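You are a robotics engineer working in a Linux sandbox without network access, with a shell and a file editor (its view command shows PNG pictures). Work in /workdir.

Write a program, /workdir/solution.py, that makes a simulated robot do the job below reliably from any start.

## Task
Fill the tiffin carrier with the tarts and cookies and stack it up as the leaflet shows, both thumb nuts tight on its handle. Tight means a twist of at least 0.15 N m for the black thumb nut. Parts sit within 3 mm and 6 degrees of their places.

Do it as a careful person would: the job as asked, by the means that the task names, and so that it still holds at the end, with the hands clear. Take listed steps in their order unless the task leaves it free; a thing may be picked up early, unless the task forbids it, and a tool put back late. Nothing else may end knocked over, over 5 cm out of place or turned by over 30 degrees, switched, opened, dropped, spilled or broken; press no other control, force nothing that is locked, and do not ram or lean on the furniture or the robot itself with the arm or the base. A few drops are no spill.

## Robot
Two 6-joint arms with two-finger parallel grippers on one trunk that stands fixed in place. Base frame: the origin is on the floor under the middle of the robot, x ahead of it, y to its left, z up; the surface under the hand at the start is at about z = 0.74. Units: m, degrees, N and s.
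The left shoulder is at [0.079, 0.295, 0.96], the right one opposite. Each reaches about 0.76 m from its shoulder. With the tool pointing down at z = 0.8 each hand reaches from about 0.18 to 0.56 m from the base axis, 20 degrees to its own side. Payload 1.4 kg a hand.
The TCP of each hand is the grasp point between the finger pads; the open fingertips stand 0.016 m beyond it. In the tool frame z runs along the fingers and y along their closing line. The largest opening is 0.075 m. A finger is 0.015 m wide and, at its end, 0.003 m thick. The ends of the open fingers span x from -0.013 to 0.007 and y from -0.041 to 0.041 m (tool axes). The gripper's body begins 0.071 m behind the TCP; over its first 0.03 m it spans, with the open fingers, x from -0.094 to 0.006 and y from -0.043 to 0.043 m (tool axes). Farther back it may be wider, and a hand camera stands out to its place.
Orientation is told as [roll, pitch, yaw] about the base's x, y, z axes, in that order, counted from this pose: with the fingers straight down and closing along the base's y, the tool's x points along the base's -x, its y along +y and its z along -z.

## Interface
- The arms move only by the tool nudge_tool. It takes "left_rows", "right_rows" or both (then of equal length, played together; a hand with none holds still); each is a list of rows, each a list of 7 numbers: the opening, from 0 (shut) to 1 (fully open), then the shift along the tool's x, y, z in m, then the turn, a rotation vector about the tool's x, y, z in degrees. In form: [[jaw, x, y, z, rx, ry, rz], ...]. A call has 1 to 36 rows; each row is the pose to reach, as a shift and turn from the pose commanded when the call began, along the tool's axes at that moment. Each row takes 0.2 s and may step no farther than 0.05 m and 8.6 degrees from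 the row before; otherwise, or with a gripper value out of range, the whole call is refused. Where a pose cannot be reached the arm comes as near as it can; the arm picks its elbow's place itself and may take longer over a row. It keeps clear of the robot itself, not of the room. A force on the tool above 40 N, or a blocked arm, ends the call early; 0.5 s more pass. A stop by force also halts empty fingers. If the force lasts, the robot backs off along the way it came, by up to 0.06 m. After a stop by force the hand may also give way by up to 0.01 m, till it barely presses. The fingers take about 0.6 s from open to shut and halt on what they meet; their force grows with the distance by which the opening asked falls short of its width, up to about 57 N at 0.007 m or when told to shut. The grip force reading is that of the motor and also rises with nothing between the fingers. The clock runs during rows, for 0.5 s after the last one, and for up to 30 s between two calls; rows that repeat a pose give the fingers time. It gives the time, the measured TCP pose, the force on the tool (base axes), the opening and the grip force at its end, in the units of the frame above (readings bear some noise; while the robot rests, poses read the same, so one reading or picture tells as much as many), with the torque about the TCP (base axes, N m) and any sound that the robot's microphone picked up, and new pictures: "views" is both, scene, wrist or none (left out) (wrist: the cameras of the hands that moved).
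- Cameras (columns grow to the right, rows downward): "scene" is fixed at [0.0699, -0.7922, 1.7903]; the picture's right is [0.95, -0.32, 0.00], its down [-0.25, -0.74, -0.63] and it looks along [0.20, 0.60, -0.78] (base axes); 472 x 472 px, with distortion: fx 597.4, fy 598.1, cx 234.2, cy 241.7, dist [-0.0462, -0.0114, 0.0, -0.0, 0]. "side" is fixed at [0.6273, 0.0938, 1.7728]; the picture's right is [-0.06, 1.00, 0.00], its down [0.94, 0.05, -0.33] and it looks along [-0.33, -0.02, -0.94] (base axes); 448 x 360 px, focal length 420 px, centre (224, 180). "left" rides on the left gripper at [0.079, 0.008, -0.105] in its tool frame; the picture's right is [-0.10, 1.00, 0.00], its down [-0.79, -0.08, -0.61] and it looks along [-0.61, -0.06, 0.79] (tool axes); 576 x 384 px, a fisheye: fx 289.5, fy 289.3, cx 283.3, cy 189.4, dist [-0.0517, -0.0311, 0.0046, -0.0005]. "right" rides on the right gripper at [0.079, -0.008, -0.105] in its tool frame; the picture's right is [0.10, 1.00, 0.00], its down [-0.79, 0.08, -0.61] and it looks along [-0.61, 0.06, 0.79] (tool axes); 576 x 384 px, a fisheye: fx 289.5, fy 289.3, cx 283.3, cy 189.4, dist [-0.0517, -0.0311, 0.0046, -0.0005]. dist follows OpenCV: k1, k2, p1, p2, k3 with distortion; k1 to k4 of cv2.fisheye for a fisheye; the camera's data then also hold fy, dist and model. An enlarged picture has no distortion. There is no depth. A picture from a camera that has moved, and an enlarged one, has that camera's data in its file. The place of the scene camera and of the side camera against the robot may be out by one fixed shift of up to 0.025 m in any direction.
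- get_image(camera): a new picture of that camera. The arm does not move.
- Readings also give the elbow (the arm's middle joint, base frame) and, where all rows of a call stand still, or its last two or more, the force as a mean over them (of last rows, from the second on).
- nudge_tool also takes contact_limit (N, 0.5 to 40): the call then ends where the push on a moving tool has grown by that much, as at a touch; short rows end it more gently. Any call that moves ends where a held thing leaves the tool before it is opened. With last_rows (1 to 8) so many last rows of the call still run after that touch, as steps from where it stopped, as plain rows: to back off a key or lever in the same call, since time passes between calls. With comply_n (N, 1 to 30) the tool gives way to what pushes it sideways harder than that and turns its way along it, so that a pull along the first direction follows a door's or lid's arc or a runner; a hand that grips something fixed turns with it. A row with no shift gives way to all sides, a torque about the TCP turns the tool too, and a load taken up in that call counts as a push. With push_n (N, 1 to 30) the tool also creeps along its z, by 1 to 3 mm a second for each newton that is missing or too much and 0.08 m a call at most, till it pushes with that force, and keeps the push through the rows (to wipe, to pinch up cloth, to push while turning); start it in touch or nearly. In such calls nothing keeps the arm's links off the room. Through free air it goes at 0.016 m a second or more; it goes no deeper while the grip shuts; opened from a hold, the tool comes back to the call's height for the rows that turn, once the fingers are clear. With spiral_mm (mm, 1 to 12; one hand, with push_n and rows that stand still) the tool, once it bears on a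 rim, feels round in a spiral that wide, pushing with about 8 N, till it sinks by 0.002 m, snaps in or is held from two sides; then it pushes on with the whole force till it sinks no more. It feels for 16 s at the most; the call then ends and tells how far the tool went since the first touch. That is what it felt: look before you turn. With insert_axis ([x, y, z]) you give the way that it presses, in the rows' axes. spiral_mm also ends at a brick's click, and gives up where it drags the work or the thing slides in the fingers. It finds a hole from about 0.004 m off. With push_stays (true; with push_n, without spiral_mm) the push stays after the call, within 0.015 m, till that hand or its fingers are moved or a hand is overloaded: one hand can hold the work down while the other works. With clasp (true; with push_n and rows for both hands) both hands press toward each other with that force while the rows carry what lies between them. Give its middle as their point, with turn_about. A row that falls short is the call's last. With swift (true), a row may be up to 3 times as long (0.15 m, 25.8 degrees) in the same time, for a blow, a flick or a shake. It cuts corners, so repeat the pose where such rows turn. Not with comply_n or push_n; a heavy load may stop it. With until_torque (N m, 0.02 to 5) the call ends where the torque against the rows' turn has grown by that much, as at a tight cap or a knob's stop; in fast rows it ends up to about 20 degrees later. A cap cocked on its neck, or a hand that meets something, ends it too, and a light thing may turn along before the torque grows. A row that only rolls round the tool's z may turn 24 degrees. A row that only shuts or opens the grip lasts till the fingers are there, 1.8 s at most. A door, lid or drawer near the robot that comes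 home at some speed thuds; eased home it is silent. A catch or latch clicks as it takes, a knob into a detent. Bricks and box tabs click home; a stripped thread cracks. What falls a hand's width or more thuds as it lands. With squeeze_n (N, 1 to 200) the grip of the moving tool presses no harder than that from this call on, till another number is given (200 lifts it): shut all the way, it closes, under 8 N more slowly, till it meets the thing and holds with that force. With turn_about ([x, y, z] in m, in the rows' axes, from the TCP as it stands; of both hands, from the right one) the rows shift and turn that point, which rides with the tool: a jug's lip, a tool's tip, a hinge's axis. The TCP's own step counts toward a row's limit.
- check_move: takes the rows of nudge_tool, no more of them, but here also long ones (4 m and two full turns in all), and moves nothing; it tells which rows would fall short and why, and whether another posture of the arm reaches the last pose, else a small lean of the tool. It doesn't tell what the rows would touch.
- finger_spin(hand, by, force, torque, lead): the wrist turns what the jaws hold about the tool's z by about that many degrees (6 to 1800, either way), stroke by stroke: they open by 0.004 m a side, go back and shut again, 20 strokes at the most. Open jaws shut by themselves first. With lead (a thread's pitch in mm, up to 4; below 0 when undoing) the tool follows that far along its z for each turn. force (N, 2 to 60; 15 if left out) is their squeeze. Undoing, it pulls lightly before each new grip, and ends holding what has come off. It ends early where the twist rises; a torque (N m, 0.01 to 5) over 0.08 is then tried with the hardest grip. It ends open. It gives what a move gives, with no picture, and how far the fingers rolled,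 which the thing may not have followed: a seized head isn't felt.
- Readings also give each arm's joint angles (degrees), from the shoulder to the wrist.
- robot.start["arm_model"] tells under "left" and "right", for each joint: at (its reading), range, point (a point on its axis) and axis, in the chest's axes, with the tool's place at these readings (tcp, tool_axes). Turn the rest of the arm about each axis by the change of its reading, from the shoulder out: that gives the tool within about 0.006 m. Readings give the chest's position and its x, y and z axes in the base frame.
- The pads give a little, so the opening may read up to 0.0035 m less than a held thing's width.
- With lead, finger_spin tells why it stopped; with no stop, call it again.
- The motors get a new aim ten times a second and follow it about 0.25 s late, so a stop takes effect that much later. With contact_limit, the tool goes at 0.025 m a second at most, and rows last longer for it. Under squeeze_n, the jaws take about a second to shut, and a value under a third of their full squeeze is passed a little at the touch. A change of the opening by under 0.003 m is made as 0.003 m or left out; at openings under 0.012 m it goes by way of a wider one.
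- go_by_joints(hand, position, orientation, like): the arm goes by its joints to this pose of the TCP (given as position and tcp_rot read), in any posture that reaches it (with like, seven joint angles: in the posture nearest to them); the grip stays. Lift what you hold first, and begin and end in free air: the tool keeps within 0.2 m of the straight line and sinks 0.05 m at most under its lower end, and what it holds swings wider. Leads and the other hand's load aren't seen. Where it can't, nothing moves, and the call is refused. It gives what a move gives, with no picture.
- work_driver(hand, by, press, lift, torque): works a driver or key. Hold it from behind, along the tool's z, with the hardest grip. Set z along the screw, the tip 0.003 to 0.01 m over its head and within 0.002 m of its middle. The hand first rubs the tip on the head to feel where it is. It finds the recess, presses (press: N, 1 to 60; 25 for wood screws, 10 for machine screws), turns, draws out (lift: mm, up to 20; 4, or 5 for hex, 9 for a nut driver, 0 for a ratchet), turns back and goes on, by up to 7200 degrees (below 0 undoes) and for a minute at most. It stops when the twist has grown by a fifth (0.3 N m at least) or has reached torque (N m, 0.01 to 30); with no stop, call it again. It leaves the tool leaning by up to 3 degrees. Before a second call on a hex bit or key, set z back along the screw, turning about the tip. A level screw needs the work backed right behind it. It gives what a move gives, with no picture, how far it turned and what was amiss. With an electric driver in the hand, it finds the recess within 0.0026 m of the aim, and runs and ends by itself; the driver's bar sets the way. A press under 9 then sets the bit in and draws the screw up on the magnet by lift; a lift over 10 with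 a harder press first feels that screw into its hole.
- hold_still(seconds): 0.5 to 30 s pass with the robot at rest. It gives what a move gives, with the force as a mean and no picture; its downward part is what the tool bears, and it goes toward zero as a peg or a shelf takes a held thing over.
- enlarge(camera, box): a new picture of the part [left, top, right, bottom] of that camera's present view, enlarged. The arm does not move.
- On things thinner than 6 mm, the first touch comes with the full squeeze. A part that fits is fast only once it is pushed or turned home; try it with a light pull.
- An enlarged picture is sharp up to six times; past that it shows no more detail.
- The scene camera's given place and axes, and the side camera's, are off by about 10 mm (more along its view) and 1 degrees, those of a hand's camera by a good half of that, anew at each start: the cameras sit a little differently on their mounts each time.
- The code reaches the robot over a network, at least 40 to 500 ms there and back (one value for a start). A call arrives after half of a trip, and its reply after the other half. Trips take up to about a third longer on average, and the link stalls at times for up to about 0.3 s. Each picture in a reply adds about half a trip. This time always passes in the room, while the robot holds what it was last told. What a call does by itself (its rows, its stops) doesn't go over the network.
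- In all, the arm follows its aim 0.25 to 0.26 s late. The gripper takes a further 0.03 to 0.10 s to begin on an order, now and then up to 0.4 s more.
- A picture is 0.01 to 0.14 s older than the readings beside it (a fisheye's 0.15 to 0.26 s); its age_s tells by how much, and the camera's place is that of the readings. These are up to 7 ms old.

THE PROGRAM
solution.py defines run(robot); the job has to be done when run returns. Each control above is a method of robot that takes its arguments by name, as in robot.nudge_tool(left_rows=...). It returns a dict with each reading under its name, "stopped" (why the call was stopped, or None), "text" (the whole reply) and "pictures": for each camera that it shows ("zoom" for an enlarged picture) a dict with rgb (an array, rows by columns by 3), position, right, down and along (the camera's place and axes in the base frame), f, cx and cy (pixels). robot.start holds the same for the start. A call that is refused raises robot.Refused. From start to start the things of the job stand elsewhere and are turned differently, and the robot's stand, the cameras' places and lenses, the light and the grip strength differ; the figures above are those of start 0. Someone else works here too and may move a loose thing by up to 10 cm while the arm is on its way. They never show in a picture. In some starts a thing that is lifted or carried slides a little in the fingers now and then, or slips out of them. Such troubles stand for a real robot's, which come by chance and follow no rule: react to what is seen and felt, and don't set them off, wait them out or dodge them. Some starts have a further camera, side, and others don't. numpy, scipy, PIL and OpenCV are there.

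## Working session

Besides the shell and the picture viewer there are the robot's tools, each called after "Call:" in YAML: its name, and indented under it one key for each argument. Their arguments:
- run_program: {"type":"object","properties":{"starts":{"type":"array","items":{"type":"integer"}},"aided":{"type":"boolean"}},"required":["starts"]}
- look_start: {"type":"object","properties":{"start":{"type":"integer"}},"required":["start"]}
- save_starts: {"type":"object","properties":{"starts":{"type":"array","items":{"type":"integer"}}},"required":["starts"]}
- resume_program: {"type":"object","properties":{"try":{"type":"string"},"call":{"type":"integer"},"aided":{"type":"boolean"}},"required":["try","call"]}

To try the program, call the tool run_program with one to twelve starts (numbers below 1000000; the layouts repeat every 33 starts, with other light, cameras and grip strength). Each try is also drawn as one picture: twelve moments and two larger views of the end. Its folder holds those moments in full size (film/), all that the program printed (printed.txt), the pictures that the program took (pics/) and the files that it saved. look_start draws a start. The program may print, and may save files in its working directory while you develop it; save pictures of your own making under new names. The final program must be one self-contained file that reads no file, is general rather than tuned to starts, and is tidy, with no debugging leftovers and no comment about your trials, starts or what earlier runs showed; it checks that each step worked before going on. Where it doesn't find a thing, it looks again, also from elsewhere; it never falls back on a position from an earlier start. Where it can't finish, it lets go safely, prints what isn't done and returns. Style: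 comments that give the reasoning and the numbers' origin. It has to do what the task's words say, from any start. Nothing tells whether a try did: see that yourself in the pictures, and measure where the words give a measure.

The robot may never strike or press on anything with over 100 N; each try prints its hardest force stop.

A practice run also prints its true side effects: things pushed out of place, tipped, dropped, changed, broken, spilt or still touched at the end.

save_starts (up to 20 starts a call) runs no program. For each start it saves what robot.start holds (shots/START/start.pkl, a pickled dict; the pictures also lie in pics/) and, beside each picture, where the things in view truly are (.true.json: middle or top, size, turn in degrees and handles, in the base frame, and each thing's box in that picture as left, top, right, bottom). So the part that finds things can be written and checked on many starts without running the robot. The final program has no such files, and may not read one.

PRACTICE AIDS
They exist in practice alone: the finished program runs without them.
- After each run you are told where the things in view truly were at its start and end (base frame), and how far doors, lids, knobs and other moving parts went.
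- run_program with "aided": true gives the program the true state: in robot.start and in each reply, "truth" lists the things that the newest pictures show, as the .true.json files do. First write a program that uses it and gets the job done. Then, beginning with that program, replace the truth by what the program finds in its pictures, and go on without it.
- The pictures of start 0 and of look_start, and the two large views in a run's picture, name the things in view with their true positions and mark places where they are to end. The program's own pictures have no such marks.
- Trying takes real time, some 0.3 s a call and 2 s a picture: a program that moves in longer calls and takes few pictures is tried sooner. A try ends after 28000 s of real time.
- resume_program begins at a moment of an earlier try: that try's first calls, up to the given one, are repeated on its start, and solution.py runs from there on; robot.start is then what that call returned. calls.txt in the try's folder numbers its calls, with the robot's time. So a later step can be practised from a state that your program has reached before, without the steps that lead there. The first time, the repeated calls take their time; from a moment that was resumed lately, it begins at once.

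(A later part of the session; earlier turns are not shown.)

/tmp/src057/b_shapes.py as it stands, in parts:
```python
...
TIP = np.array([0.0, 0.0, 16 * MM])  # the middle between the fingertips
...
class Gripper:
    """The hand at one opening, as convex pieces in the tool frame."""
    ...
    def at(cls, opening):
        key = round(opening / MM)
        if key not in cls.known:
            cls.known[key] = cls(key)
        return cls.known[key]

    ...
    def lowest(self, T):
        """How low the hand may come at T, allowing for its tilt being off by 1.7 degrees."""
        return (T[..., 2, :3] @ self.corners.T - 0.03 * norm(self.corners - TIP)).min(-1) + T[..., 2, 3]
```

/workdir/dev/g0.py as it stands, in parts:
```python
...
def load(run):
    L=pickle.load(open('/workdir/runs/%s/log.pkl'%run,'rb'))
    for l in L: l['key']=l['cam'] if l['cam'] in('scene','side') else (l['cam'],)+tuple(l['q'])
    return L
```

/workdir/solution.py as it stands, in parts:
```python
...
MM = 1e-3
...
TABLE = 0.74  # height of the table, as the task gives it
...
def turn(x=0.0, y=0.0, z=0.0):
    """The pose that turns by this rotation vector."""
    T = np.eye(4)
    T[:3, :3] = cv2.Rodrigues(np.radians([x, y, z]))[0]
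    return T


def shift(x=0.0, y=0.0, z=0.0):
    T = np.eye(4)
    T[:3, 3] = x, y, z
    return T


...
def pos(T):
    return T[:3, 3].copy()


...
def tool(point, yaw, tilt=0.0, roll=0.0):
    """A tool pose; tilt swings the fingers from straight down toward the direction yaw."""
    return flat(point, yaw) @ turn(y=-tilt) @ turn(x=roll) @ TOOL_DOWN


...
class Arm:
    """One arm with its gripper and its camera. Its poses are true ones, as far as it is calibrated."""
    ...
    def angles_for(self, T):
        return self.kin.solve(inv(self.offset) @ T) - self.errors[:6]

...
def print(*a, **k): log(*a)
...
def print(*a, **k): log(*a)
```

```bash
cd /workdir; cat src/e_grasp.py src/h_plan.py
```

```text
# ---------------------------------------------------------------------------------------------
# Grasps, and how well an arm can make them.
# ---------------------------------------------------------------------------------------------
class Grasp:
    """The tool's pose in a part's frame, with the pads' point depth (mm) behind the tips at point (mm)."""

    def __init__(self, point, yaw, tilt, depth, width, spare, roll=0.0, cost=0.0, short=False):
        self.T = tool(np.array(point) * MM, yaw, tilt, roll) @ shift(z=depth * MM - TIP[2])
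        self.width, self.opening = width * MM, min(OPEN, (width + spare) * MM)
        self.parting = (width + spare / 2) * MM  # enough to let go
        self.cost = cost
        self.short = short  # the tips don't get to the part's middle, so they can only push it


def righting(z, width):
    """Grasps from every side, for a small part that lies on its side or on its head."""
    return [Grasp((0, 0, z), 0, tilt, depth, width, 12, cost=cost)
            for tilt in range(-180, 180, 5) if abs(tilt - 15) > 35 for depth, cost in ((5.5, 1), (3.5, 2.5))]


def stretching(width):
    """Grasps with the flattest hand whose camera stays off the table, for a small part at the end of the reach.

    The tips get as far beyond the part's middle as they can.
    """
    kinds = [(50, 11, 3.5, 6)] + [(55, 15, beyond, 35 - 6 * beyond) for beyond in (4, 1.5, -1, -3, -5, -7, -10, -14)]
    return [Grasp(turn(z=yaw)[:3, :3] @ [beyond, 0, z], yaw, tilt, 0, width, 12, cost=cost, short=beyond < 0)
            for yaw in (-5, 0, 5) for tilt, z, beyond, cost in kinds]


STRETCHING = {"nut": stretching(23.7), "pastry": stretching(29.4)}
TILTS = (0, 10, 20, 26, 32, 37, 42, 47)  # at 55 degrees the camera is down on the table
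BACK_TILTS = (-30, -20, -10)  # the other way, the fingers' roots are down on it at 37
GRASPS = {
    # The bare base is light enough to be carried by the top of a rod.
    "base": [Grasp((ROD_X / MM, 0, 105), yaw, tilt, 5, 6, 22, cost=abs(abs(yaw) - 90) / 45)
             for yaw in (-135, -110, -90, -70, 70, 90, 110, 135, 180) for tilt in TILTS],
    # A tier is pinched by a divider, clear of the crossing one, with the tips' lower corner 1 mm over the floor.
    "tier": [Grasp(turn(z=yaw)[:3, :3] @ [along, 0, 5 + 5.5 * math.sin(math.radians(tilt))], yaw, tilt, 0, 3, 16)
             for yaw in (0, 90) for tilt in TILTS for along in (-15, 19) if along < 0 or tilt >= 20]
            # Its wall gives a worse hold, but one that can be had farther off.
            + [Grasp(turn(z=yaw)[:3, :3] @ [0, 54.5 * side, 24], yaw, tilt, 4, 3, 16, cost=tilt / 6)
               for yaw in range(-60, 61, 15) for side in SIDES for tilt in (40, 47, 52, 57)],
    "lid": [Grasp((0, 0, 19.5), yaw, tilt, 7, 19.6, 16) for yaw in range(0, 180, 15) for tilt in TILTS],
    # A handle that lies on its side is taken from the way of its grip; turned up, it has the hand leaning back.
    "handle": [Grasp((0, 0, 47), 90, tilt, 10, 57.6, 16) for tilt in TILTS]
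              + [Grasp((0, 0, 47), 90, tilt, 4, 57.6, 16, cost=8) for tilt in (-105, -90, -75, -58, -50, -42, 75, 90, 105)]
              + [Grasp((0, 0, 49.5), 0, tilt, 8, 18, 16, cost=0.5) for tilt in TILTS],
    "nut": [Grasp((0, 0, 12), 0, tilt, 6, 23.7, 14) for tilt in BACK_TILTS + TILTS] + STRETCHING["nut"] + righting(11.5, 23.7),
    # A pastry is held by the rim of its cup. The cup's wall leans by 8 degrees, so the hand may, too.
    "pastry": [Grasp((0, 0, 13.4), 0, tilt, 5.5, 29.4, 12, roll, cost=abs(roll) / 20 + 2 * (tilt < -20))
               for tilt in BACK_TILTS + TILTS for roll in (-8, 0, 8)] + STRETCHING["pastry"] + righting(12, 29.4),
}
# Shallow grasps, by the rim or by top and bottom, for a pastry that has fallen on its side against a tier's wall.
FISHING = [Grasp((0, 0, z), 0, tilt * s, 1, 29.4, 12, cost=3) for s in SIDES for tilt in range(60, 121, 10) for z in (9, 12, 15)]
FISHING += [Grasp((x, 0, 10.5), 0, 0, depth, 21, 12, 90 * s, cost=1 + abs(x) / 8 - depth / 4)
            for s in SIDES for x in (-4, 0, 4) for depth in (2, -2)]
# A pastry keeps a dent from about 7 N on. A set squeeze is passed at the touch; measured, that is least near 1.9 N.
SQUEEZE = {"nut": 30, "pastry": 1.9}  # any other part gets 200 N, which lifts the limit
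# The fingers shut by a further 3 mm or more whenever a hold falls under 0.6 of the set squeeze. That can dent a
# pastry, so once it is held the squeeze is set to its least.
CARRYING = {"pastry": {"squeeze_n": 1}}
STRIDE = 1.62 * MM  # under a light squeeze the fingers shut by so much a tick, and stop at the end of one
ROUND = np.array([turn(z=yaw) for yaw in range(0, 360, 15)])
SYMMETRIES = {kind: ROUND if kind in ("nut", "pastry") else ROUND[::12] for kind in SHAPES}
SLIMMEST = tool([0, 0, 0], 0, 20)[2, :3]  # the tool's direction along which the fingers taper evenly
# The robot's own body with the margin that check_move keeps: the beam, and a column under each shoulder.
BODY = np.concatenate([np.c_[centres, np.full(len(centres), radius)] for centres, radius in (
    (grid([0.155], span(0.55, 0.01), np.linspace(0.807, 0.84, 4)), 0.01),
    (grid(np.arange(0.03, 0.15, 0.02), span(0.56, 0.02), [0.835]), 0.015),
    (grid([0.06], [-0.3, 0.3], np.arange(0.85, 1.06, 0.03)), 0.055))])


def in_step(opening, width):
    """The opening near this one from which the last stride ends 2.5 mm into a pastry; less makes too light a hold."""
    return opening - math.remainder(opening - width + 2.5 * MM, STRIDE)


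def near_balls(balls, point, reach=0.31):
    return balls[(norm(balls[:, :3] - point) < reach) & (balls[:, 2] + balls[:, 3] > point[2] - 0.03)]


def wrist_room(arm, T, balls):
    """The room that the wrist's motor has with the tool at T; it reaches 56 mm from where the last two axes meet."""
    return (norm(balls[:, :3] - apply(T, arm.kin.wrist)) - balls[:, 3]).min(initial=1.0) - 56 * MM


def ray_gaps(eye, point, balls):
    """How far the ray from the eye to a point misses each ball, and at which share of its length."""
    way = point - eye
    along = np.clip((balls[:, :3] - eye) @ way / (way @ way), 0, 1)
    return norm(balls[:, :3] - eye - along[:, None] * way) - balls[:, 3], along


def hiding_cost(eye, point, balls):
    """The cost of what hides some or all of a small part at point; a tier's wall or a low neighbour hides little."""
    balls = balls[(balls[:, 2] > point[2] + 0.025) | (norm(balls[:, :3] - point) > 0.08)]
    gaps, along = ray_gaps(eye, point, balls)
    balls = balls[gaps < along * 0.012]
    if not len(balls):
        return 0
    hidden = [ray_gaps(eye, point + d, balls)[0].min() < 0 for d in 0.01 * np.r_[np.eye(3), -np.eye(3)]]
    return 6 + 20 * (sum(hidden) >= 5)


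def slant_cost(poses):
    """On the carrier a small part is steered by a look down on it, which fails as the camera's line of sight flattens."""
    return (np.maximum(np.degrees(np.arccos(poses[:, 2, :3] @ unit(CAMERA))) - 55, 0) / 4.5) ** 2


def best_pose(arm, poses, opening, balls, lift, extra=0.0, watched=None, most=np.inf):
    """The cost and the index of the cheapest of these tool poses; the cost grows as room, reach and sight run out.

    The hand comes down from lift above, and has to see the point watched, or else what lies between its fingers.
    Poses that cost more than most are passed over.
    """
    hand = Gripper.at(opening)
    above = (hand.lowest(poses) > TABLE) & (poses[:, 2, :3] @ unit(CAMERA) > -0.1)  # nor may the camera look up from below
    if not above.any():
        return np.inf, None
    high = lifted(poses, lift)
    angles, high_angles, margin = arm.angles_for(poses), arm.angles_for(high), np.minimum(arm.margin(poses), arm.margin(high))
    costs = extra + (np.maximum(16 - margin, 0) / 12) ** 2 + ((angles[:, 4] - 90) / 45) ** 2 + (angles[:, 5] / 130) ** 2
    # Under some 35 degrees of bend the elbow creeps, and the hand is a centimetre from where it is read.
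    costs += (np.maximum(46 - np.minimum(angles, high_angles)[:, 2], 0) / 5.5) ** 2
    costs += 2 * (1 - poses[:, 2, :3] @ SLIMMEST) + 0.4 * np.minimum(abs(angles - arm.angles).max(1) / 40, 1)
    costs += sum(30 * (np.minimum(abs(angles - snag), abs(high_angles - snag)).max(1) < 8) for snag in arm.snags)
    costs[(margin < 0) | ~above] = np.inf
    best = np.inf, None
    for i in np.argsort(costs):
        if costs[i] >= most:
            break
        T, room = poses[i], hand.clearance(poses[i], balls)
        if T[0, 3] < BEAM_FACE + 0.22:  # on its way down the camera has to get past the beam
            room = min(room, *(hand.clearance(lifted(T, h), BODY) for h in (0.025, 0.05, 0.075, 0.1)))
        cost = costs[i] + (max(7 * MM - room, 0) / (2.5 * MM)) ** 2 + 40 * (room < -MM)  # grazing is the last resort
        if room > -3 * MM and cost < most:
            # Only the fingertips are steered by eye, so what stands farther from them gets twice the berth.
            beyond = balls[(norm(balls[:, :3] - pos(T)) > 0.05) & (balls[:, 0] > BEAM_FACE)]
            cost += (max(14 * MM - hand.clearance(T, beyond), 0) / (5 * MM)) ** 2
            cost += (max(20 * MM - wrist_room(arm, T, beyond), 0) / (3 * MM)) ** 2
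            point = pos(T) if watched is None else watched
            for eye in (pos(lifted(T, h) @ arm.mount) for h in (min(lift, 0.045), 0.0)):
                cost += hiding_cost(eye, point, balls) + 30 * (not past_beam(eye, point))
            if cost < most:
                best, most = (cost, i), cost
    return best


# ---------------------------------------------------------------------------------------------
# Choosing the arm, the grasp and, where one move will not do, a place on the table in between.
# ---------------------------------------------------------------------------------------------
HOVER, CLOSE = 45 * MM, 14 * MM  # the heights over a grasp from which the part is looked at
MIDDLE = np.array([0.41, 0.0])  # here both hands reach well from many sides
# A small part let go at up to 24 degrees falls upright. One that stood on its head is laid on its side first.
LEANS = {0: 0, 12: 0.7, 24: 3, 82: 25, 88: 26, 94: 28, 100: 34}
# The places of the pastries: in the middle of each of a tier's four compartments, 31.5 mm from its axis.
COMPARTMENTS = [shift(a * 22.3 * MM, b * 22.3 * MM, TIER_FLOOR) for a in SIDES for b in SIDES]
LYING_HANDLE = shift(z=9 * MM) @ turn(x=90) @ shift(*-SHAPES["handle"].middle)


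def has_fallen(thing):
    return thing.kind == "handle" and lean(thing.T) > 45


class Move:
    """An arm takes a part that stands at the pose start and sets it at end."""

    def __init__(self, cost=np.inf, arm=None, grasp=None, start=None, end=None):
        self.cost, self.arm, self.grasp, self.start, self.end = cost, arm, grasp, start, end


class Planner(Room):
    def on_carrier(self, thing, T):
        """Whether T is a small part's place in a tier or on a rod."""
        return thing.small and norm((pos(T) - pos(self.carrier.T))[:2]) < ROD_X + 5 * MM

    def is_cramped(self, thing):
        return thing.kind == "pastry" and self.in_carrier(thing) and lean(thing.T) > 45

    def opening_for(self, thing, grasp):
        return grasp.parting if self.on_carrier(thing, thing.T) else grasp.opening

    def takes(self, thing, T):
        """All the ways to take the thing at pose T, the cheapest first."""
        starts, moves, inside = T @ SYMMETRIES[thing.kind], [], self.on_carrier(thing, T)
        balls = self.balls(thing)
        balls = near_balls(balls, pos(T)) if thing.small else balls
        cramped = self.is_cramped(thing.at(T))
        for arm in self.arms:
            for grasp in GRASPS[thing.kind] + (FISHING if cramped else []):
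                poses, opening = starts @ grasp.T, self.opening_for(thing.at(T), grasp)
                cost, i = best_pose(arm, poses, opening, balls, HOVER, grasp.cost + (slant_cost(poses) if inside else 0))
                if i is not None:
                    moves.append(Move(cost * (3 if cramped else 1), arm, grasp, starts[i]))  # there room is worth a further move
        return sorted(moves, key=lambda move: move.cost)

    def revised(self, arm, thing, grasp):
        """At full stretch a part seems a centimetre off till it is seen from close by, so then the grasp is chosen anew."""
        grasps = STRETCHING.get(thing.kind, [])
        if grasp not in grasps:
            return grasp
        poses, costs = thing.T @ np.array([g.T for g in grasps]), np.array([g.cost for g in grasps])
        _, i = best_pose(arm, poses, grasp.opening, near_balls(self.balls(thing), pos(thing.T)), 0.0, costs)
        return grasp if i is None else grasps[i]

    def best_move(self, thing, takes, ends, rise, extra=0.0):
        """The cheapest move to one of the poses ends, to which the thing comes down from rise above."""
        balls, inside, best = near_balls(self.balls(thing), pos(ends[0]), 0.33), self.on_carrier(thing, ends[0]), Move()
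        for take in takes:
            if take.cost >= best.cost:
                break
            poses = ends @ take.grasp.T
            costs = extra + (slant_cost(poses) if inside else 0)
            cost, i = best_pose(take.arm, poses, take.grasp.parting, balls, rise, costs, most=best.cost - take.cost)
            if i is not None:
                best = Move(take.cost + cost, take.arm, take.grasp, take.start, ends[i])
        return best

    def free_places(self, thing, yaws, count):
        """Rows of cost and pose for places on the bare table with room for the thing, the nearest to the middle first."""
        free = self.bare & ~footprint([t for t in self.things(thing) if not self.in_carrier(t)], 0)
        room = cv2.distanceTransform(free.astype(np.uint8), cv2.DIST_L2, 5) * CELL
        spots, rows = GROUND[::4, ::4][room[::4, ::4] > 0.03], []
        for yaw, cost in yaws.items():
            balls = moved_balls(turn(z=yaw) @ (LYING_HANDLE if has_fallen(thing) else np.eye(4)), thing.shape.balls[::3])
            spare = (room[cell_of(spots[:, None] + balls[:, :2])] - balls[:, 3]).min(1)
            costs = cost + (norm(spots - MIDDLE) / 0.08) ** 2 + (np.maximum(0.035 - spare, 0) / 0.015) ** 2
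            rows += [(c, flat([*xy, TABLE], yaw)) for c, xy in zip(costs[spare > 0.012], spots[spare > 0.012])]
        chosen = []
        for cost, T in sorted(rows, key=lambda row: row[0]):
            if len(chosen) < count and all(norm(gap(T, other) * [25, 25, 0, 0, 0, 0.04]) > 1 for _, other in chosen):
                chosen.append((cost, T))
        return chosen

    def move_aside(self, thing, takes, ends=None, rise=0.0):
        """The best move to the table, costed with the move from there to one of the poses ends, if these are given."""
        postures, extra, best = [SYMMETRIES[thing.kind]], 0.0, Move()
        if thing.small:
            turns = [(turn(y=s * a), cost) for a, cost in LEANS.items() for s in SIDES]
            if self.is_cramped(thing):  # held by top and bottom, it can only be laid on its side again
                turns += [(turn(y=82) @ turn(z=s * spin), LEANS[82]) for spin in (65, 90, 115) for s in SIDES]
            leaning = [resting(thing.at(R @ shift(*-thing.shape.middle)), 0).T for R, _ in turns]
            postures, extra = [np.concatenate([ROUND @ T for T in leaning])], np.repeat([cost for _, cost in turns], len(ROUND))
        if has_fallen(thing):  # where it lies there may be no room to stand it up, so it may be laid elsewhere first
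            postures += [T @ LYING_HANDLE @ postures[0] for T in postures[0]]
        yaws = dict.fromkeys([0] if thing.small else range(0, 180, 30), 0.0)
        count = 5 if thing.small else 50 if has_fallen(thing) else 8
        for (cost, place), poses in product(self.free_places(thing, yaws, count), postures):
            move = self.best_move(thing, takes, place @ poses, HOVER, extra)
            if move.cost < best.cost:
                move.cost += 0.1 * cost
                if ends is not None:
                    move.cost += self.best_move(thing, self.takes(thing, place if thing.small else move.end), ends, rise).cost
                best = min(best, move, key=lambda m: m.cost)
        return best

    def viewpoints(self, point):
        """Arms and poses from which to look steeply down on a point: the best, then others from other sides."""
        # The point is to lie midway between the fingertips and the picture's far edge, 18 degrees off the fingers' way.
        sight = turn(y=-18)[:3, 2]
        poses = np.concatenate([shift(*point) @ ROUND @ tool([0, 0, 0], 0, tilt) @ shift(*-(CAMERA + distance * sight))
                                for distance in (0.17, 0.21, 0.25) for tilt in (-10, *TILTS)])
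        balls, eyes = near_balls(self.balls(), point, 0.4), poses[:, :3, :3] @ CAMERA + poses[:, :3, 3] - point
        extra = 8 * (1 - unit(eyes)[:, 2]) + 10 * norm(eyes)
        while True:
            (_, i), arm = min(((best_pose(arm, poses, OPEN, balls, 0.0, extra, point), arm) for arm in self.arms), key=lambda o: o[0][0])
            if i is None:
                return
            yield arm, poses[i]
            extra[poses[:, :3, 1] @ poses[i, :3, 1] > 0.7] = np.inf
```

```bash
cd /workdir; grep -n "def tool" -A8 src/a_geom.py; grep -n "def lifted" -A10 src/*.py; sed -n '/^class Gripper/,$p' src/b_shapes.py; grep -n "FINGER_CORNERS\b" -B1 -A3 src/b_shapes.py | head -30; cat src/g_room.py
```

```text
111:def tool(point, yaw, tilt=0.0, roll=0.0):
112-    """A tool pose; tilt swings the fingers from straight down toward the direction yaw."""
113-    return flat(point, yaw) @ turn(y=-tilt) @ turn(x=roll) @ TOOL_DOWN
114-
115-
116-def grid(*axes):
117-    return np.stack(np.meshgrid(*axes, indexing="ij"), -1).reshape(-1, len(axes))
118-
119-
src/a_geom.py:95:def lifted(T, height):
src/a_geom.py-96-    """Tool poses (one or many) raised by height; by the robot's beam they come forward, too, out from under it."""
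src/a_geom.py-97-    T = raised(T, height)
src/a_geom.py-98-    T[..., 0, 3] += np.clip(BEAM_FACE + 0.033 - T[..., 0, 3], 0, 0.6 * height)
src/a_geom.py-99-    return T
src/a_geom.py-100-
src/a_geom.py-101-
src/a_geom.py-102-def flat(point, yaw=0.0):
src/a_geom.py-103-    return shift(*point) @ turn(z=yaw)
src/a_geom.py-104-
src/a_geom.py-105-
class Gripper:
    """The hand at one opening, as convex pieces in the tool frame."""
    known = {}

    @classmethod
    def at(cls, opening):
        key = round(opening / MM)
        if key not in cls.known:
            cls.known[key] = cls(key)
        return cls.known[key]

    def __init__(self, opening_mm):
        half = opening_mm / 2
        pieces = [[(x, s * (half + y), z) for z, front, thick in pair for x in (front, 6) for y in (0, thick)]
                  for s in SIDES for pair in zip(FINGER_SLICES, FINGER_SLICES[1:])]
        pieces.append(grid((-95, 6), (-47, 47), (-105, -68)))  # the racks that drive the fingers
        ring = np.radians(np.arange(0, 360, 45))
        pieces.append([(-44 + 33 * math.cos(a), 33 * math.sin(a), z) for a in ring for z in (-100, -230)])  # motors
        self.seen = [np.array(p, float) * MM for p in pieces[:-1]]
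        pieces.append(grid((-20, 80), (-14, 14), (-127, -112)))  # the camera's stick
        pieces.append([(87 + x, y, -119 + z) for x, z in ((19, 0), (0, 19), (-19, 0), (0, -19)) for y in (-22, 22)])
        self.corners = np.concatenate([np.array(p, float) * MM for p in pieces])
        faces = [np.unique(ConvexHull(np.array(p, float) * MM).equations.round(6), axis=0) for p in pieces]
        self.faces = np.concatenate(faces).astype(np.float32)
        self.middle, self.half = (self.corners.max(0) + self.corners.min(0)) / 2, np.ptp(self.corners, axis=0) / 2
        self.first_face = np.cumsum([0] + [len(f) for f in faces[:-1]])

    def clearance(self, T, balls):
        """The least distance, up to FAR, of the hand at pose T from the balls; it errs on the small side."""
        P = (balls[:, :3] - T[:3, 3]) @ T[:3, :3]
        near = (abs(P - self.middle) < self.half + FAR + balls[:, 3:]).all(1)
        outside = P[near].astype(np.float32) @ self.faces[:, :3].T + self.faces[:, 3]
        return (np.maximum.reduceat(outside, self.first_face, axis=1).min(1) - balls[near, 3]).min(initial=FAR)

    def lowest(self, T):
        """How low the hand may come at T, allowing for its tilt being off by 1.7 degrees."""
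        return (T[..., 2, :3] @ self.corners.T - 0.03 * norm(self.corners - TIP)).min(-1) + T[..., 2, 3]


165-# The outline of one finger as its camera sees it: x, distance from the pad's face, z (tool axes).
166:FINGER_CORNERS = np.array([[5.7, 0, 13.5], [-4.7, 0, 13.2], [-17.8, 0.1, -1.3], [-48, 2.2, -34.5],
167-                           [5.8, 2.7, 14.3], [5.8, 7.7, -12.9], [5.8, 18.9, -39.7]]) * MM
168-FINGER_EDGES = ((0, 1), (1, 2), (2, 3), (4, 5), (5, 6), (0, 4))
169-# The finger in slices: z, its front and its thickness there. Its back is at x = 6 throughout.
# ---------------------------------------------------------------------------------------------
# What stands where, and the ways through it.
# ---------------------------------------------------------------------------------------------
# Where the left hand looks from (point, yaw, tilt); the right one mirrors it. Together they show each
# place within reach at least twice, over the height of the finished carrier, from postures of all kinds.
LOOKOUTS = (((0.24, 0.28, 0.96), 0, 0), ((0.25, 0.07, 0.96), -10, 0), ((0.28, 0.2, 0.96), 0, -15), ((0.40, 0.10, 0.96), 30, 5),
            ((0.48, 0.08, 1.0), -40, 25), ((0.40, 0.35, 0.96), -60, 0), ((0.48, 0.28, 1.02), 0, 20), ((0.48, 0.36, 0.96), 55, 15))
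REST = (0.2, 0.47, 0.97), 50, 0
LARGE = (*TIERS, "lid", "handle")
KINDS = {name: "tier" if name in TIERS else name for name in LARGE}
# Where each part's underside comes to lie, above the base's.
LEVELS = {name: z * MM for name, z in zip((*LARGE, "nut"), (8, 38, 68, 97.6, 105.3, 112))}
SURE = 0.2  # a small part's doubt stays under this unless it lies oddly


class Room:
    def __init__(self, robot):
        self.arms = [Arm(robot, side) for side in ("left", "right")]
        self.carrier = None  # the base with all that is stacked on it
        self.stacked = []  # the names of those parts
        self.filling = []  # the poses, in the carrier's frame, of the pastries in the open tier
        self.loose = []
        self.mirages = []  # places where a part seemed to be, and a close look showed none
        self.falls = {}  # by name, the places over which parts slipped out of a hand
        self.clutter, self.board, self.bare = np.zeros((0, 4)), None, None

    def other(self, arm):
        return self.arms[1 - self.arms.index(arm)]

    def things(self, but=None):
        filling = [Thing("filling", "pastry", self.carrier.T @ T) for T in self.filling]
        return [t for t in (self.carrier, *self.loose, *filling) if t and t is not but]

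    def balls(self, but=None):
        return np.concatenate([BODY, self.clutter] + [t.balls() for t in self.things(but)])

    def neighbours(self, thing, view):
        """The things that may hide a piece of this one in the view."""
        sight = line(view.eye, thing.middle)[0]
        return [t for t in self.things(thing) if norm(sight - t.middle).min() < t.shape.radius + thing.shape.radius]

    def in_carrier(self, thing):
        return thing is not self.carrier and norm((thing.middle - pos(self.carrier.T))[:2]) < 50 * MM

    def floor_under(self, thing):
        if self.in_carrier(thing) and self.stacked and self.stacked[-1] in TIERS:
            return self.carrier.T[2, 3] + LEVELS[self.stacked[-1]] + TIER_FLOOR
        return TABLE + BOARD_HEIGHT * self.board[cell_of(thing.middle)]

    @staticmethod
    def own_pose(arm, point, yaw, tilt):
        side = 1 if arm.side == "left" else -1
        return tool(np.multiply(point, [1, side, 1]), yaw * side, tilt)

    def clear_test(self, arm, opening, berth):
        """A test of whether the hand, at a pose, is clear of everything, with its load over all that stands near."""
        load, balls = arm.load, self.balls(arm.load)
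        balls[len(BODY):, 3] += berth
        hands = {Gripper.at(arm.width), Gripper.at(arm.width if load else opening)}

        def clear(T):
            if any(hand.lowest(T) < TABLE + 0.02 or hand.clearance(T, near_balls(balls, pos(T))) < 0.012 for hand in hands):
                return False
            if wrist_room(arm, T, balls[len(BODY):]) < 0:
                return False
            if not load:
                return True
            there = load.at(T @ arm.held)
            under, own = balls[norm(balls[:, :2] - there.middle[:2]) < load.shape.radius + 0.015 + berth], there.balls()
            return (under[:, 2] + under[:, 3]).max(initial=TABLE) + 0.012 < (own[:, 2] - own[:, 3]).min()

        return clear

    def way_to(self, arm, goal, opening, berth):
        """Three legs of poses: straight up, across by the joints at the least height that is clear, and straight down."""
        start, clear = arm.T, self.clear_test(arm, opening, berth)
        for height in np.arange(min(start[2, 3], goal[2, 3]), 1.1, 0.015):
            up, down = ([arm.within_reach(lifted(T, h), min(arm.margin(T) + h / 0.01, 8))
                         for h in np.arange(0, max(height - T[2, 3], 0) + 0.01, 0.015)] for T in (start, goal))
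            a, b = arm.angles_for(up[-1]), arm.angles_for(down[-1])
            across = [arm.pose_at(angles) for angles in np.linspace(a, b, 2 + int(abs(b - a).max() / 2.5))]
            if all(map(clear, across)):
                return up[1:], across[1:], down[-2::-1]

    def route(self, arm, goal, opening):
        """Go to goal leg by leg, since the arm cuts corners. It sags on the way, so things get 12 mm more berth if they can."""
        legs = self.way_to(arm, goal, opening, 0.012) or self.way_to(arm, goal, opening, 0.0)
        if not legs:
            raise Failed("there is no clear way for the %s hand" % arm.side)
        for k, leg in enumerate(legs):
            last = not any(legs[k + 1:])
            if leg and not arm.follow(leg[:-1] + [goal] if last else leg, rest=0, shake=last):
                raise Failed("the %s hand was stopped on its way: %s" % (arm.side, arm.reply["stopped"]))
            arm.opening = opening  # the fingers spread only once they are up

    def go(self, arm, goal, opening=None):
        """Go to goal with the other hand out of the way, and have the fingers at this opening there."""
        self.park(self.other(arm))
        d, opening = gap(arm.T, goal), opening or arm.opening
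        if norm(d[:3]) < 0.012 and norm(d[3:]) < 10:
            arm.opening = opening
            arm.follow([goal], rest=0, shake=True)
        else:
            self.route(arm, goal, opening)
        arm.confirm(goal, 0.02)

    def park(self, arm):
        rest = self.own_pose(arm, *REST)
        if norm(pos(rest) - pos(arm.T)) > 0.03:
            self.route(arm, rest, arm.opening)

    def tour(self, sway):
        """A picture from each lookout; sway shifts them all, for another look."""
        pictures = []
        for arm in self.arms:
            for point, yaw, tilt in LOOKOUTS:
                self.go(arm, arm.within_reach(self.own_pose(arm, np.add(point, [0, 0.04 * sway, 0]), yaw + 20 * sway, tilt)), OPEN)
                pictures.append((arm, arm.picture()))
        return pictures

    def first_survey(self):
        """Calibrate the cameras and the arms, and find everything."""
        pictures = []
        for sway in (0, 1, -1):
            pictures += self.tour(sway)
            for arm in self.arms:
                arm.find_mount([picture for owner, picture in pictures if owner is arm])
                arm.set_errors(np.zeros(9))
            views = [arm.view_of(picture, OPEN) for arm, picture in pictures]
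            align_views(self.arms, views)
            found = find_things(views, ("base", *LARGE))
            if sum(not t.small for t in found) == 6:
                break
        sure = [t for t in found if t.doubt < SURE]
        if not any(t.name == "base" for t in sure):
            raise Failed("the carrier's base is not to be seen")
        adjust(self.arms, views, sure)
        self.carrier = next(t for t in found if t.name == "base")
        self.clutter, self.board, self.bare = find_clutter(views, sure)
        self.take_stock([t for t in found if t is not self.carrier])

    def survey(self, sway):
        """Find again all that stands on the table."""
        views = [arm.view_of(picture, OPEN) for arm, picture in self.tour(sway)]
        top = LEVELS[(*LARGE, "nut")[min(len(self.stacked), 3)]]
        for carrier in find_again(self.carrier, top, views):
            self.carrier.T = min(carrier.T @ SYMMETRIES["base"], key=lambda T: norm(gap(T, self.carrier.T)[3:]))
        wanted = [name for name in LARGE if name not in self.stacked]
        self.take_stock(find_things(views, wanted, [self.carrier], self.falls.get("handle")))

    def take_stock(self, found):
        for thing in found:
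            thing.doubt += any(norm(thing.middle[:2] - xy) < 0.01 for xy in self.mirages)
            if thing.small:
                thing.T = flat([*pos(thing.T)[:2], self.floor_under(thing)])
        # The carrier may hide a part from the lookouts, so one that was there is kept in mind till a close look rules it out.
        for known in self.loose:
            again = any(norm(t.middle - known.middle) < (0.02 if known.small else 0.2 * (t.name == known.name)) for t in found)
            if known.doubt <= SURE and not again and not self.in_carrier(known):
                known.doubt = SURE
                found.append(known)
        self.loose = found
```

```bash
cd /workdir; grep -h "pick .*tilt 5[05] ->" runs/05[5-7]_*/log.txt | grep -v " tier\| green\| yellow\| pink" | cut -c1-110 | head -30; cat src/l_run.py
```

```text
 146 pick pineapple at 704.9 -91.0 740.0 lean 0 right cost 70.6 yaw 15 tilt 50 -> 492.2 -5.0 756.5 lean 0 yaw 
 1874 pick nut at 710.0 -36.0 740.0 lean 0 right cost 90.8 yaw 20 tilt 55 -> 442.8 -77.6 857.3 lean 1 yaw 60 t
 1880 pick nut at 711.3 -32.5 743.2 lean 0 right cost 36.1 yaw 20 tilt 55 -> 355.9 63.9 740.0 lean 0 yaw 50 ti
 847 pick cashew at 708.0 10.0 740.0 lean 0 left cost 215.7 yaw -25 tilt 55 -> 390.8 148.2 818.5 lean 0 yaw -4
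 999 pick cashew at 672.0 640.0 740.0 lean 0 left cost 243.2 yaw 45 tilt 55 -> 394.6 148.3 814.4 lean 1 yaw -6
 1004 pick cashew at 674.0 618.0 740.0 lean 0 left cost 92.0 yaw 25 tilt 55 -> 394.6 148.3 814.4 lean 1 yaw 64
 1076 pick cashew at 712.0 14.0 740.0 lean 0 left cost 223.4 yaw -25 tilt 55 -> 393.8 151.1 813.8 lean 1 yaw 1
 1088 pick cashew at 712.8 20.1 743.5 lean 2 left cost 91.5 yaw -26 tilt 55 -> 316.0 -79.9 740.0 lean 0 yaw -5
 1145 pick cashew at 666.0 606.0 740.0 lean 0 left cost 70.9 yaw 30 tilt 50 -> 394.7 148.5 814.4 lean 1 yaw 69
 1200 pick cashew at 676.0 620.0 740.0 lean 0 left cost 93.7 yaw 25 tilt 55 -> 394.6 148.0 814.5 lean 1 yaw 63
 1247 pick cashew at 712.0 18.0 740.0 lean 0 left cost 216.7 yaw -20 tilt 55 -> 393.5 151.0 814.1 lean 1 yaw 4
 1252 pick cashew at 684.0 632.0 740.0 lean 0 left cost 168.6 yaw 30 tilt 55 -> 393.5 151.0 814.1 lean 1 yaw 5
 1318 pick cashew at 668.0 604.0 740.0 lean 0 left cost 73.7 yaw 30 tilt 50 -> 394.7 148.3 814.5 lean 1 yaw 69
 1323 pick cashew at 678.0 638.0 740.0 lean 0 left cost 105.6 yaw 25 tilt 55 -> 394.7 148.3 814.5 lean 1 yaw 6
 1087 pick nut at 688.0 6.0 740.0 lean 0 left cost 63.7 yaw -20 tilt 50 -> 373.8 70.0 855.6 lean 0 yaw -5 tilt
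 825 pick cashew at 705.6 11.3 740.0 lean 0 left cost 203.8 yaw -25 tilt 55 -> 392.7 148.6 818.8 lean 1 yaw -1
 912 pick cashew at 708.0 12.0 740.0 lean 0 left cost 216.7 yaw -25 tilt 55 -> 392.7 148.3 816.4 lean 1 yaw -4
 919 pick cashew at 638.0 660.0 740.0 lean 0 left cost 116.3 yaw 25 tilt 50 -> 392.7 148.3 816.4 lean 1 yaw 69
 978 pick cashew at 708.0 12.0 740.0 lean 0 left cost 218.1 yaw -25 tilt 55 -> 395.6 150.4 815.2 lean 0 yaw -4
 1047 pick cashew at 710.0 16.0 740.0 lean 0 left cost 219.0 yaw -25 tilt 55 -> 395.0 149.7 814.9 lean 0 yaw -
 1220 pick cashew at 710.0 16.0 740.0 lean 0 left cost 219.0 yaw -25 tilt 55 -> 395.3 149.8 814.9 lean 0 yaw -
 1278 pick cashew at 638.0 658.0 740.0 lean 0 left cost 115.6 yaw 25 tilt 50 -> 395.2 149.8 814.9 lean 0 yaw 6


# ---------------------------------------------------------------------------------------------
# The whole job, and getting over setbacks.
# ---------------------------------------------------------------------------------------------
SETBACKS = 7  # a step is given up after so many


class Job(Fastener):
    def open_steps(self):
        """The leaflet's steps that are still to do, each in words and as a piece of work toward it."""
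        steps = [(self.carrier, "finding the parts", self.first_survey), (self.seated, "setting the base ready", self.seat_base)]
        for k, name in enumerate(LARGE):
            steps.append((name in self.stacked, "the %s" % (name + " tier" if name in TIERS else name), partial(self.stack, name)))
            if name in TIERS:
                steps.append((self.filled > k, "the four %s pastries" % PASTRIES[k], partial(self.fill, PASTRIES[k])))
        steps += [(len(self.nuts) == 2, "putting on the nuts", self.start_nut), (self.tight, "tightening the nuts", self.fasten)]
        return [(words, work) for done, words, work in steps if not done]

    def empty_hands(self):
        for arm in self.arms:
            if arm.load:
                arm.grip(0)  # time for the fingers to close if the part has gone
                if not arm.holds():
                    self.falls[arm.load.name] = arm.load.middle[:2]
                    self.loose, arm.load = [t for t in self.loose if t is not arm.load], None
            if arm.opening == 0 and not arm.load:
                arm.grip(min(arm.width + 9 * MM, OPEN))
        for arm in self.arms:
            if arm.load:
                self.check_load(arm, arm.look(arm.load.corners(15 * MM)))
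                move = self.move_aside(arm.load, [Move(0.0, arm, arm.grasp)])
                self.put_down(arm, move.end if move.arm else arm.origin)

    def recover(self, sway):
        """Set down what is held and find out how things stand, on the table and on the carrier."""
        self.empty_hands()
        if not self.carrier:
            return
        self.survey(sway)
        for name in LARGE[len(self.stacked):][:1]:
            # The part that is due and isn't on the table may have slid down the rods.
            if self.filled >= min(len(self.stacked), 3) and all(t.name != name for t in self.loose):
                self.check_stacked(self.go_to_see(raised(self.carrier.T, LEVELS[name] + 0.01)), name)
        if self.stacked and self.stacked[-1] in TIERS:
            self.review()
        if "handle" in self.stacked:
            for owner in self.arms:
                self.nuts.setdefault(owner, ROD_TOP - 8 * MM)
                if not self.look_at_nut(self.go_to_see(self.nut_of(owner).T), owner):
                    del self.nuts[owner]

    def go_to_see(self, T):
        for arm, pose in self.viewpoints(pos(T)):
            self.go(arm, pose, OPEN)
            return arm
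        raise Failed("no hand can get a view of the carrier")

    def do(self, troubles):
        """Work through the steps; troubles are the errors that count as a setback."""
        setbacks, sound = {}, True
        while self.open_steps():
            words, work = self.open_steps()[0]
            try:
                if sound:
                    work()
                else:
                    self.recover(sway=setbacks.get(words, 1) % 3 - 1)
                sound = True
            except troubles as trouble:
                print("Setback with %s: %s." % (words, trouble))
                setbacks[words], sound = setbacks.get(words, 0) + 1, False
                if setbacks[words] > SETBACKS:
                    return

    def withdraw(self, troubles):
        for action in [self.empty_hands] * 3 + [partial(self.park, arm) for arm in self.arms]:
            try:
                action()
            except troubles as trouble:
                print("Setback in withdrawing: %s." % trouble)


def run(robot):
    job = Job(robot)
    troubles = Failed, robot.Refused, ValueError, IndexError  # the last two come of pictures that show nothing to go by
    job.do(troubles)
    job.withdraw(troubles)
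    undone = [words for words, _ in job.open_steps()]
    print("Not done: %s." % ", ".join(undone) if undone else "The carrier is filled and stacked, and both nuts are tight.")
```

```bash
cd /workdir; ./build.sh >/dev/null; ls shots | head -40 | tr '\n' ' '; sed -n 169,172p src/b_shapes.py; grep -n "^TIP\|^CAMERA\|^OPEN\|^TOOL_DOWN" src/*.py; cat > /tmp/t3.py <<'E'
import sys,pickle,types; sys.path.insert(0,'/workdir')
from solution import *
st=pickle.load(open('shots/27/start.pkl','rb'))
arm=Arm(types.SimpleNamespace(start=st),'left'); print(arm.kin.limits.T)
P=np.array([.708,.014,.74]); yaw=np.degrees(np.arctan2(*(P-arm.kin.waist)[1::-1]))
for op in (75,50):
  hand=Gripper.at(op*MM)
  for spin in (0,30,45,60,75,90):
    out=[]
    for tilt in (55,60,65,70,75,80):
        R=tool([0,0,0],yaw,tilt)@turn(z=spin)
        s=-np.sign(R[2,1]) if spin else 0
        T=shift(*(P+[0,0,.011]))@shift(*(turn(z=yaw)[:3,:3]@[.006,0,0]))@R@shift(0,-s*op*MM/2,-TIP[2])
        a=arm.angles_for(T); cam=pos(T@arm.mount)
        out.append('%d: e%2.0f low%3.0f eye%3.0f'%(tilt,a[2],(hand.lowest(T)-TABLE)*1000,(cam[2]-TABLE)*1000))
    print(op,spin,' | '.join(out))
E
OMP_NUM_THREADS=1 python /tmp/t3.py
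```

```text
0 1 10 11 12 13 14 15 16 17 18 19 2 20 21 22 23 24 25 26 27 28 29 3 30 31 32 4 5 6 7 8 9 # The finger in slices: z, its front and its thickness there. Its back is at x = 6 throughout.
FINGER_SLICES = ((16.3, -6, 2.8), (-10.4, -30, 7.7), (-35, -53, 18.2), (-50, -94, 22), (-72, -95, 28))
TIP = np.array([0.0, 0.0, 16 * MM])  # the middle between the fingertips
CAMERA = np.array([0.079, 0.0, -0.105])
src/a_geom.py:17:TOOL_DOWN = np.diag([-1.0, 1.0, -1.0, 1.0])  # the tool at roll = pitch = yaw = 0
src/b_shapes.py:171:TIP = np.array([0.0, 0.0, 16 * MM])  # the middle between the fingertips
src/b_shapes.py:172:CAMERA = np.array([0.079, 0.0, -0.105])
src/b_shapes.py:173:OPEN = 0.075
[[-148.  -88.   20.  -88.    2. -118.]
 [ 173.  118.  175.   88.  178.  118.]]
75 0 55: e31 low -4 eye 15 | 60: e46 low-18 eye  2 | 65: e54 low-33 eye-10 | 70: e60 low-48 eye-22 | 75: e63 low-62 eye-35 | 80: e65 low-75 eye-46
75 30 55: e14 low  4 eye 43 | 60: e41 low  1 eye 32 | 65: e51 low-13 eye 20 | 70: e58 low-27 eye  9 | 75: e63 low-40 eye -2 | 80: e65 low-54 eye-13
75 45 55: e14 low  5 eye 61 | 60: e41 low  4 eye 51 | 65: e51 low  4 eye 41 | 70: e58 low -8 eye 30 | 75: e63 low-21 eye 19 | 80: e66 low-34 eye  9
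75 60 55: e16 low  5 eye 80 | 60: e42 low  5 eye 71 | 65: e52 low  5 eye 62 | 70: e58 low  5 eye 52 | 75: e63 low  3 eye 42 | 80: e65 low-10 eye 32
75 75 55: e27 low  6 eye100 | 60: e44 low  6 eye 92 | 65: e53 low  6 eye 84 | 70: e59 low  6 eye 75 | 75: e63 low  3 eye 65 | 80: e65 low -5 eye 55
75 90 55: e34 low  7 eye118 | 60: e47 low  7 eye111 | 65: e54 low  7 eye104 | 70: e59 low  7 eye 95 | 75: e62 low  2 eye 87 | 80: e64 low -6 eye 77
50 0 55: e31 low -4 eye 15 | 60: e46 low-18 eye  2 | 65: e54 low-33 eye-10 | 70: e60 low-48 eye-22 | 75: e63 low-62 eye-35 | 80: e65 low-75 eye-46
50 30 55: e25 low  5 eye 37 | 60: e44 low -5 eye 26 | 65: e53 low-19 eye 15 | 70: e59 low-33 eye  3 | 75: e63 low-46 eye -8 | 80: e65 low-60 eye-19
50 45 55: e27 low  5 eye 54 | 60: e44 low  5 eye 43 | 65: e53 low -3 eye 33 | 70: e59 low-16 eye 22 | 75: e63 low-30 eye 11 | 80: e65 low-42 eye -0
50 60 55: e31 low  6 eye 71 | 60: e46 low  5 eye 62 | 65: e54 low  5 eye 52 | 70: e59 low  5 eye 42 | 75: e63 low -8 eye 32 | 80: e65 low-20 eye 21
50 75 55: e36 low  6 eye 90 | 60: e48 low  6 eye 81 | 65: e55 low  6 eye 73 | 70: e60 low  6 eye 63 | 75: e63 low  3 eye 54 | 80: e64 low -5 eye 44
50 90 55: e41 low  8 eye108 | 60: e50 low  8 eye100 | 65: e57 low  7 eye 92 | 70: e61 low  7 eye 84 | 75: e63 low  3 eye 75 | 80: e63 low -5 eye 65
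```

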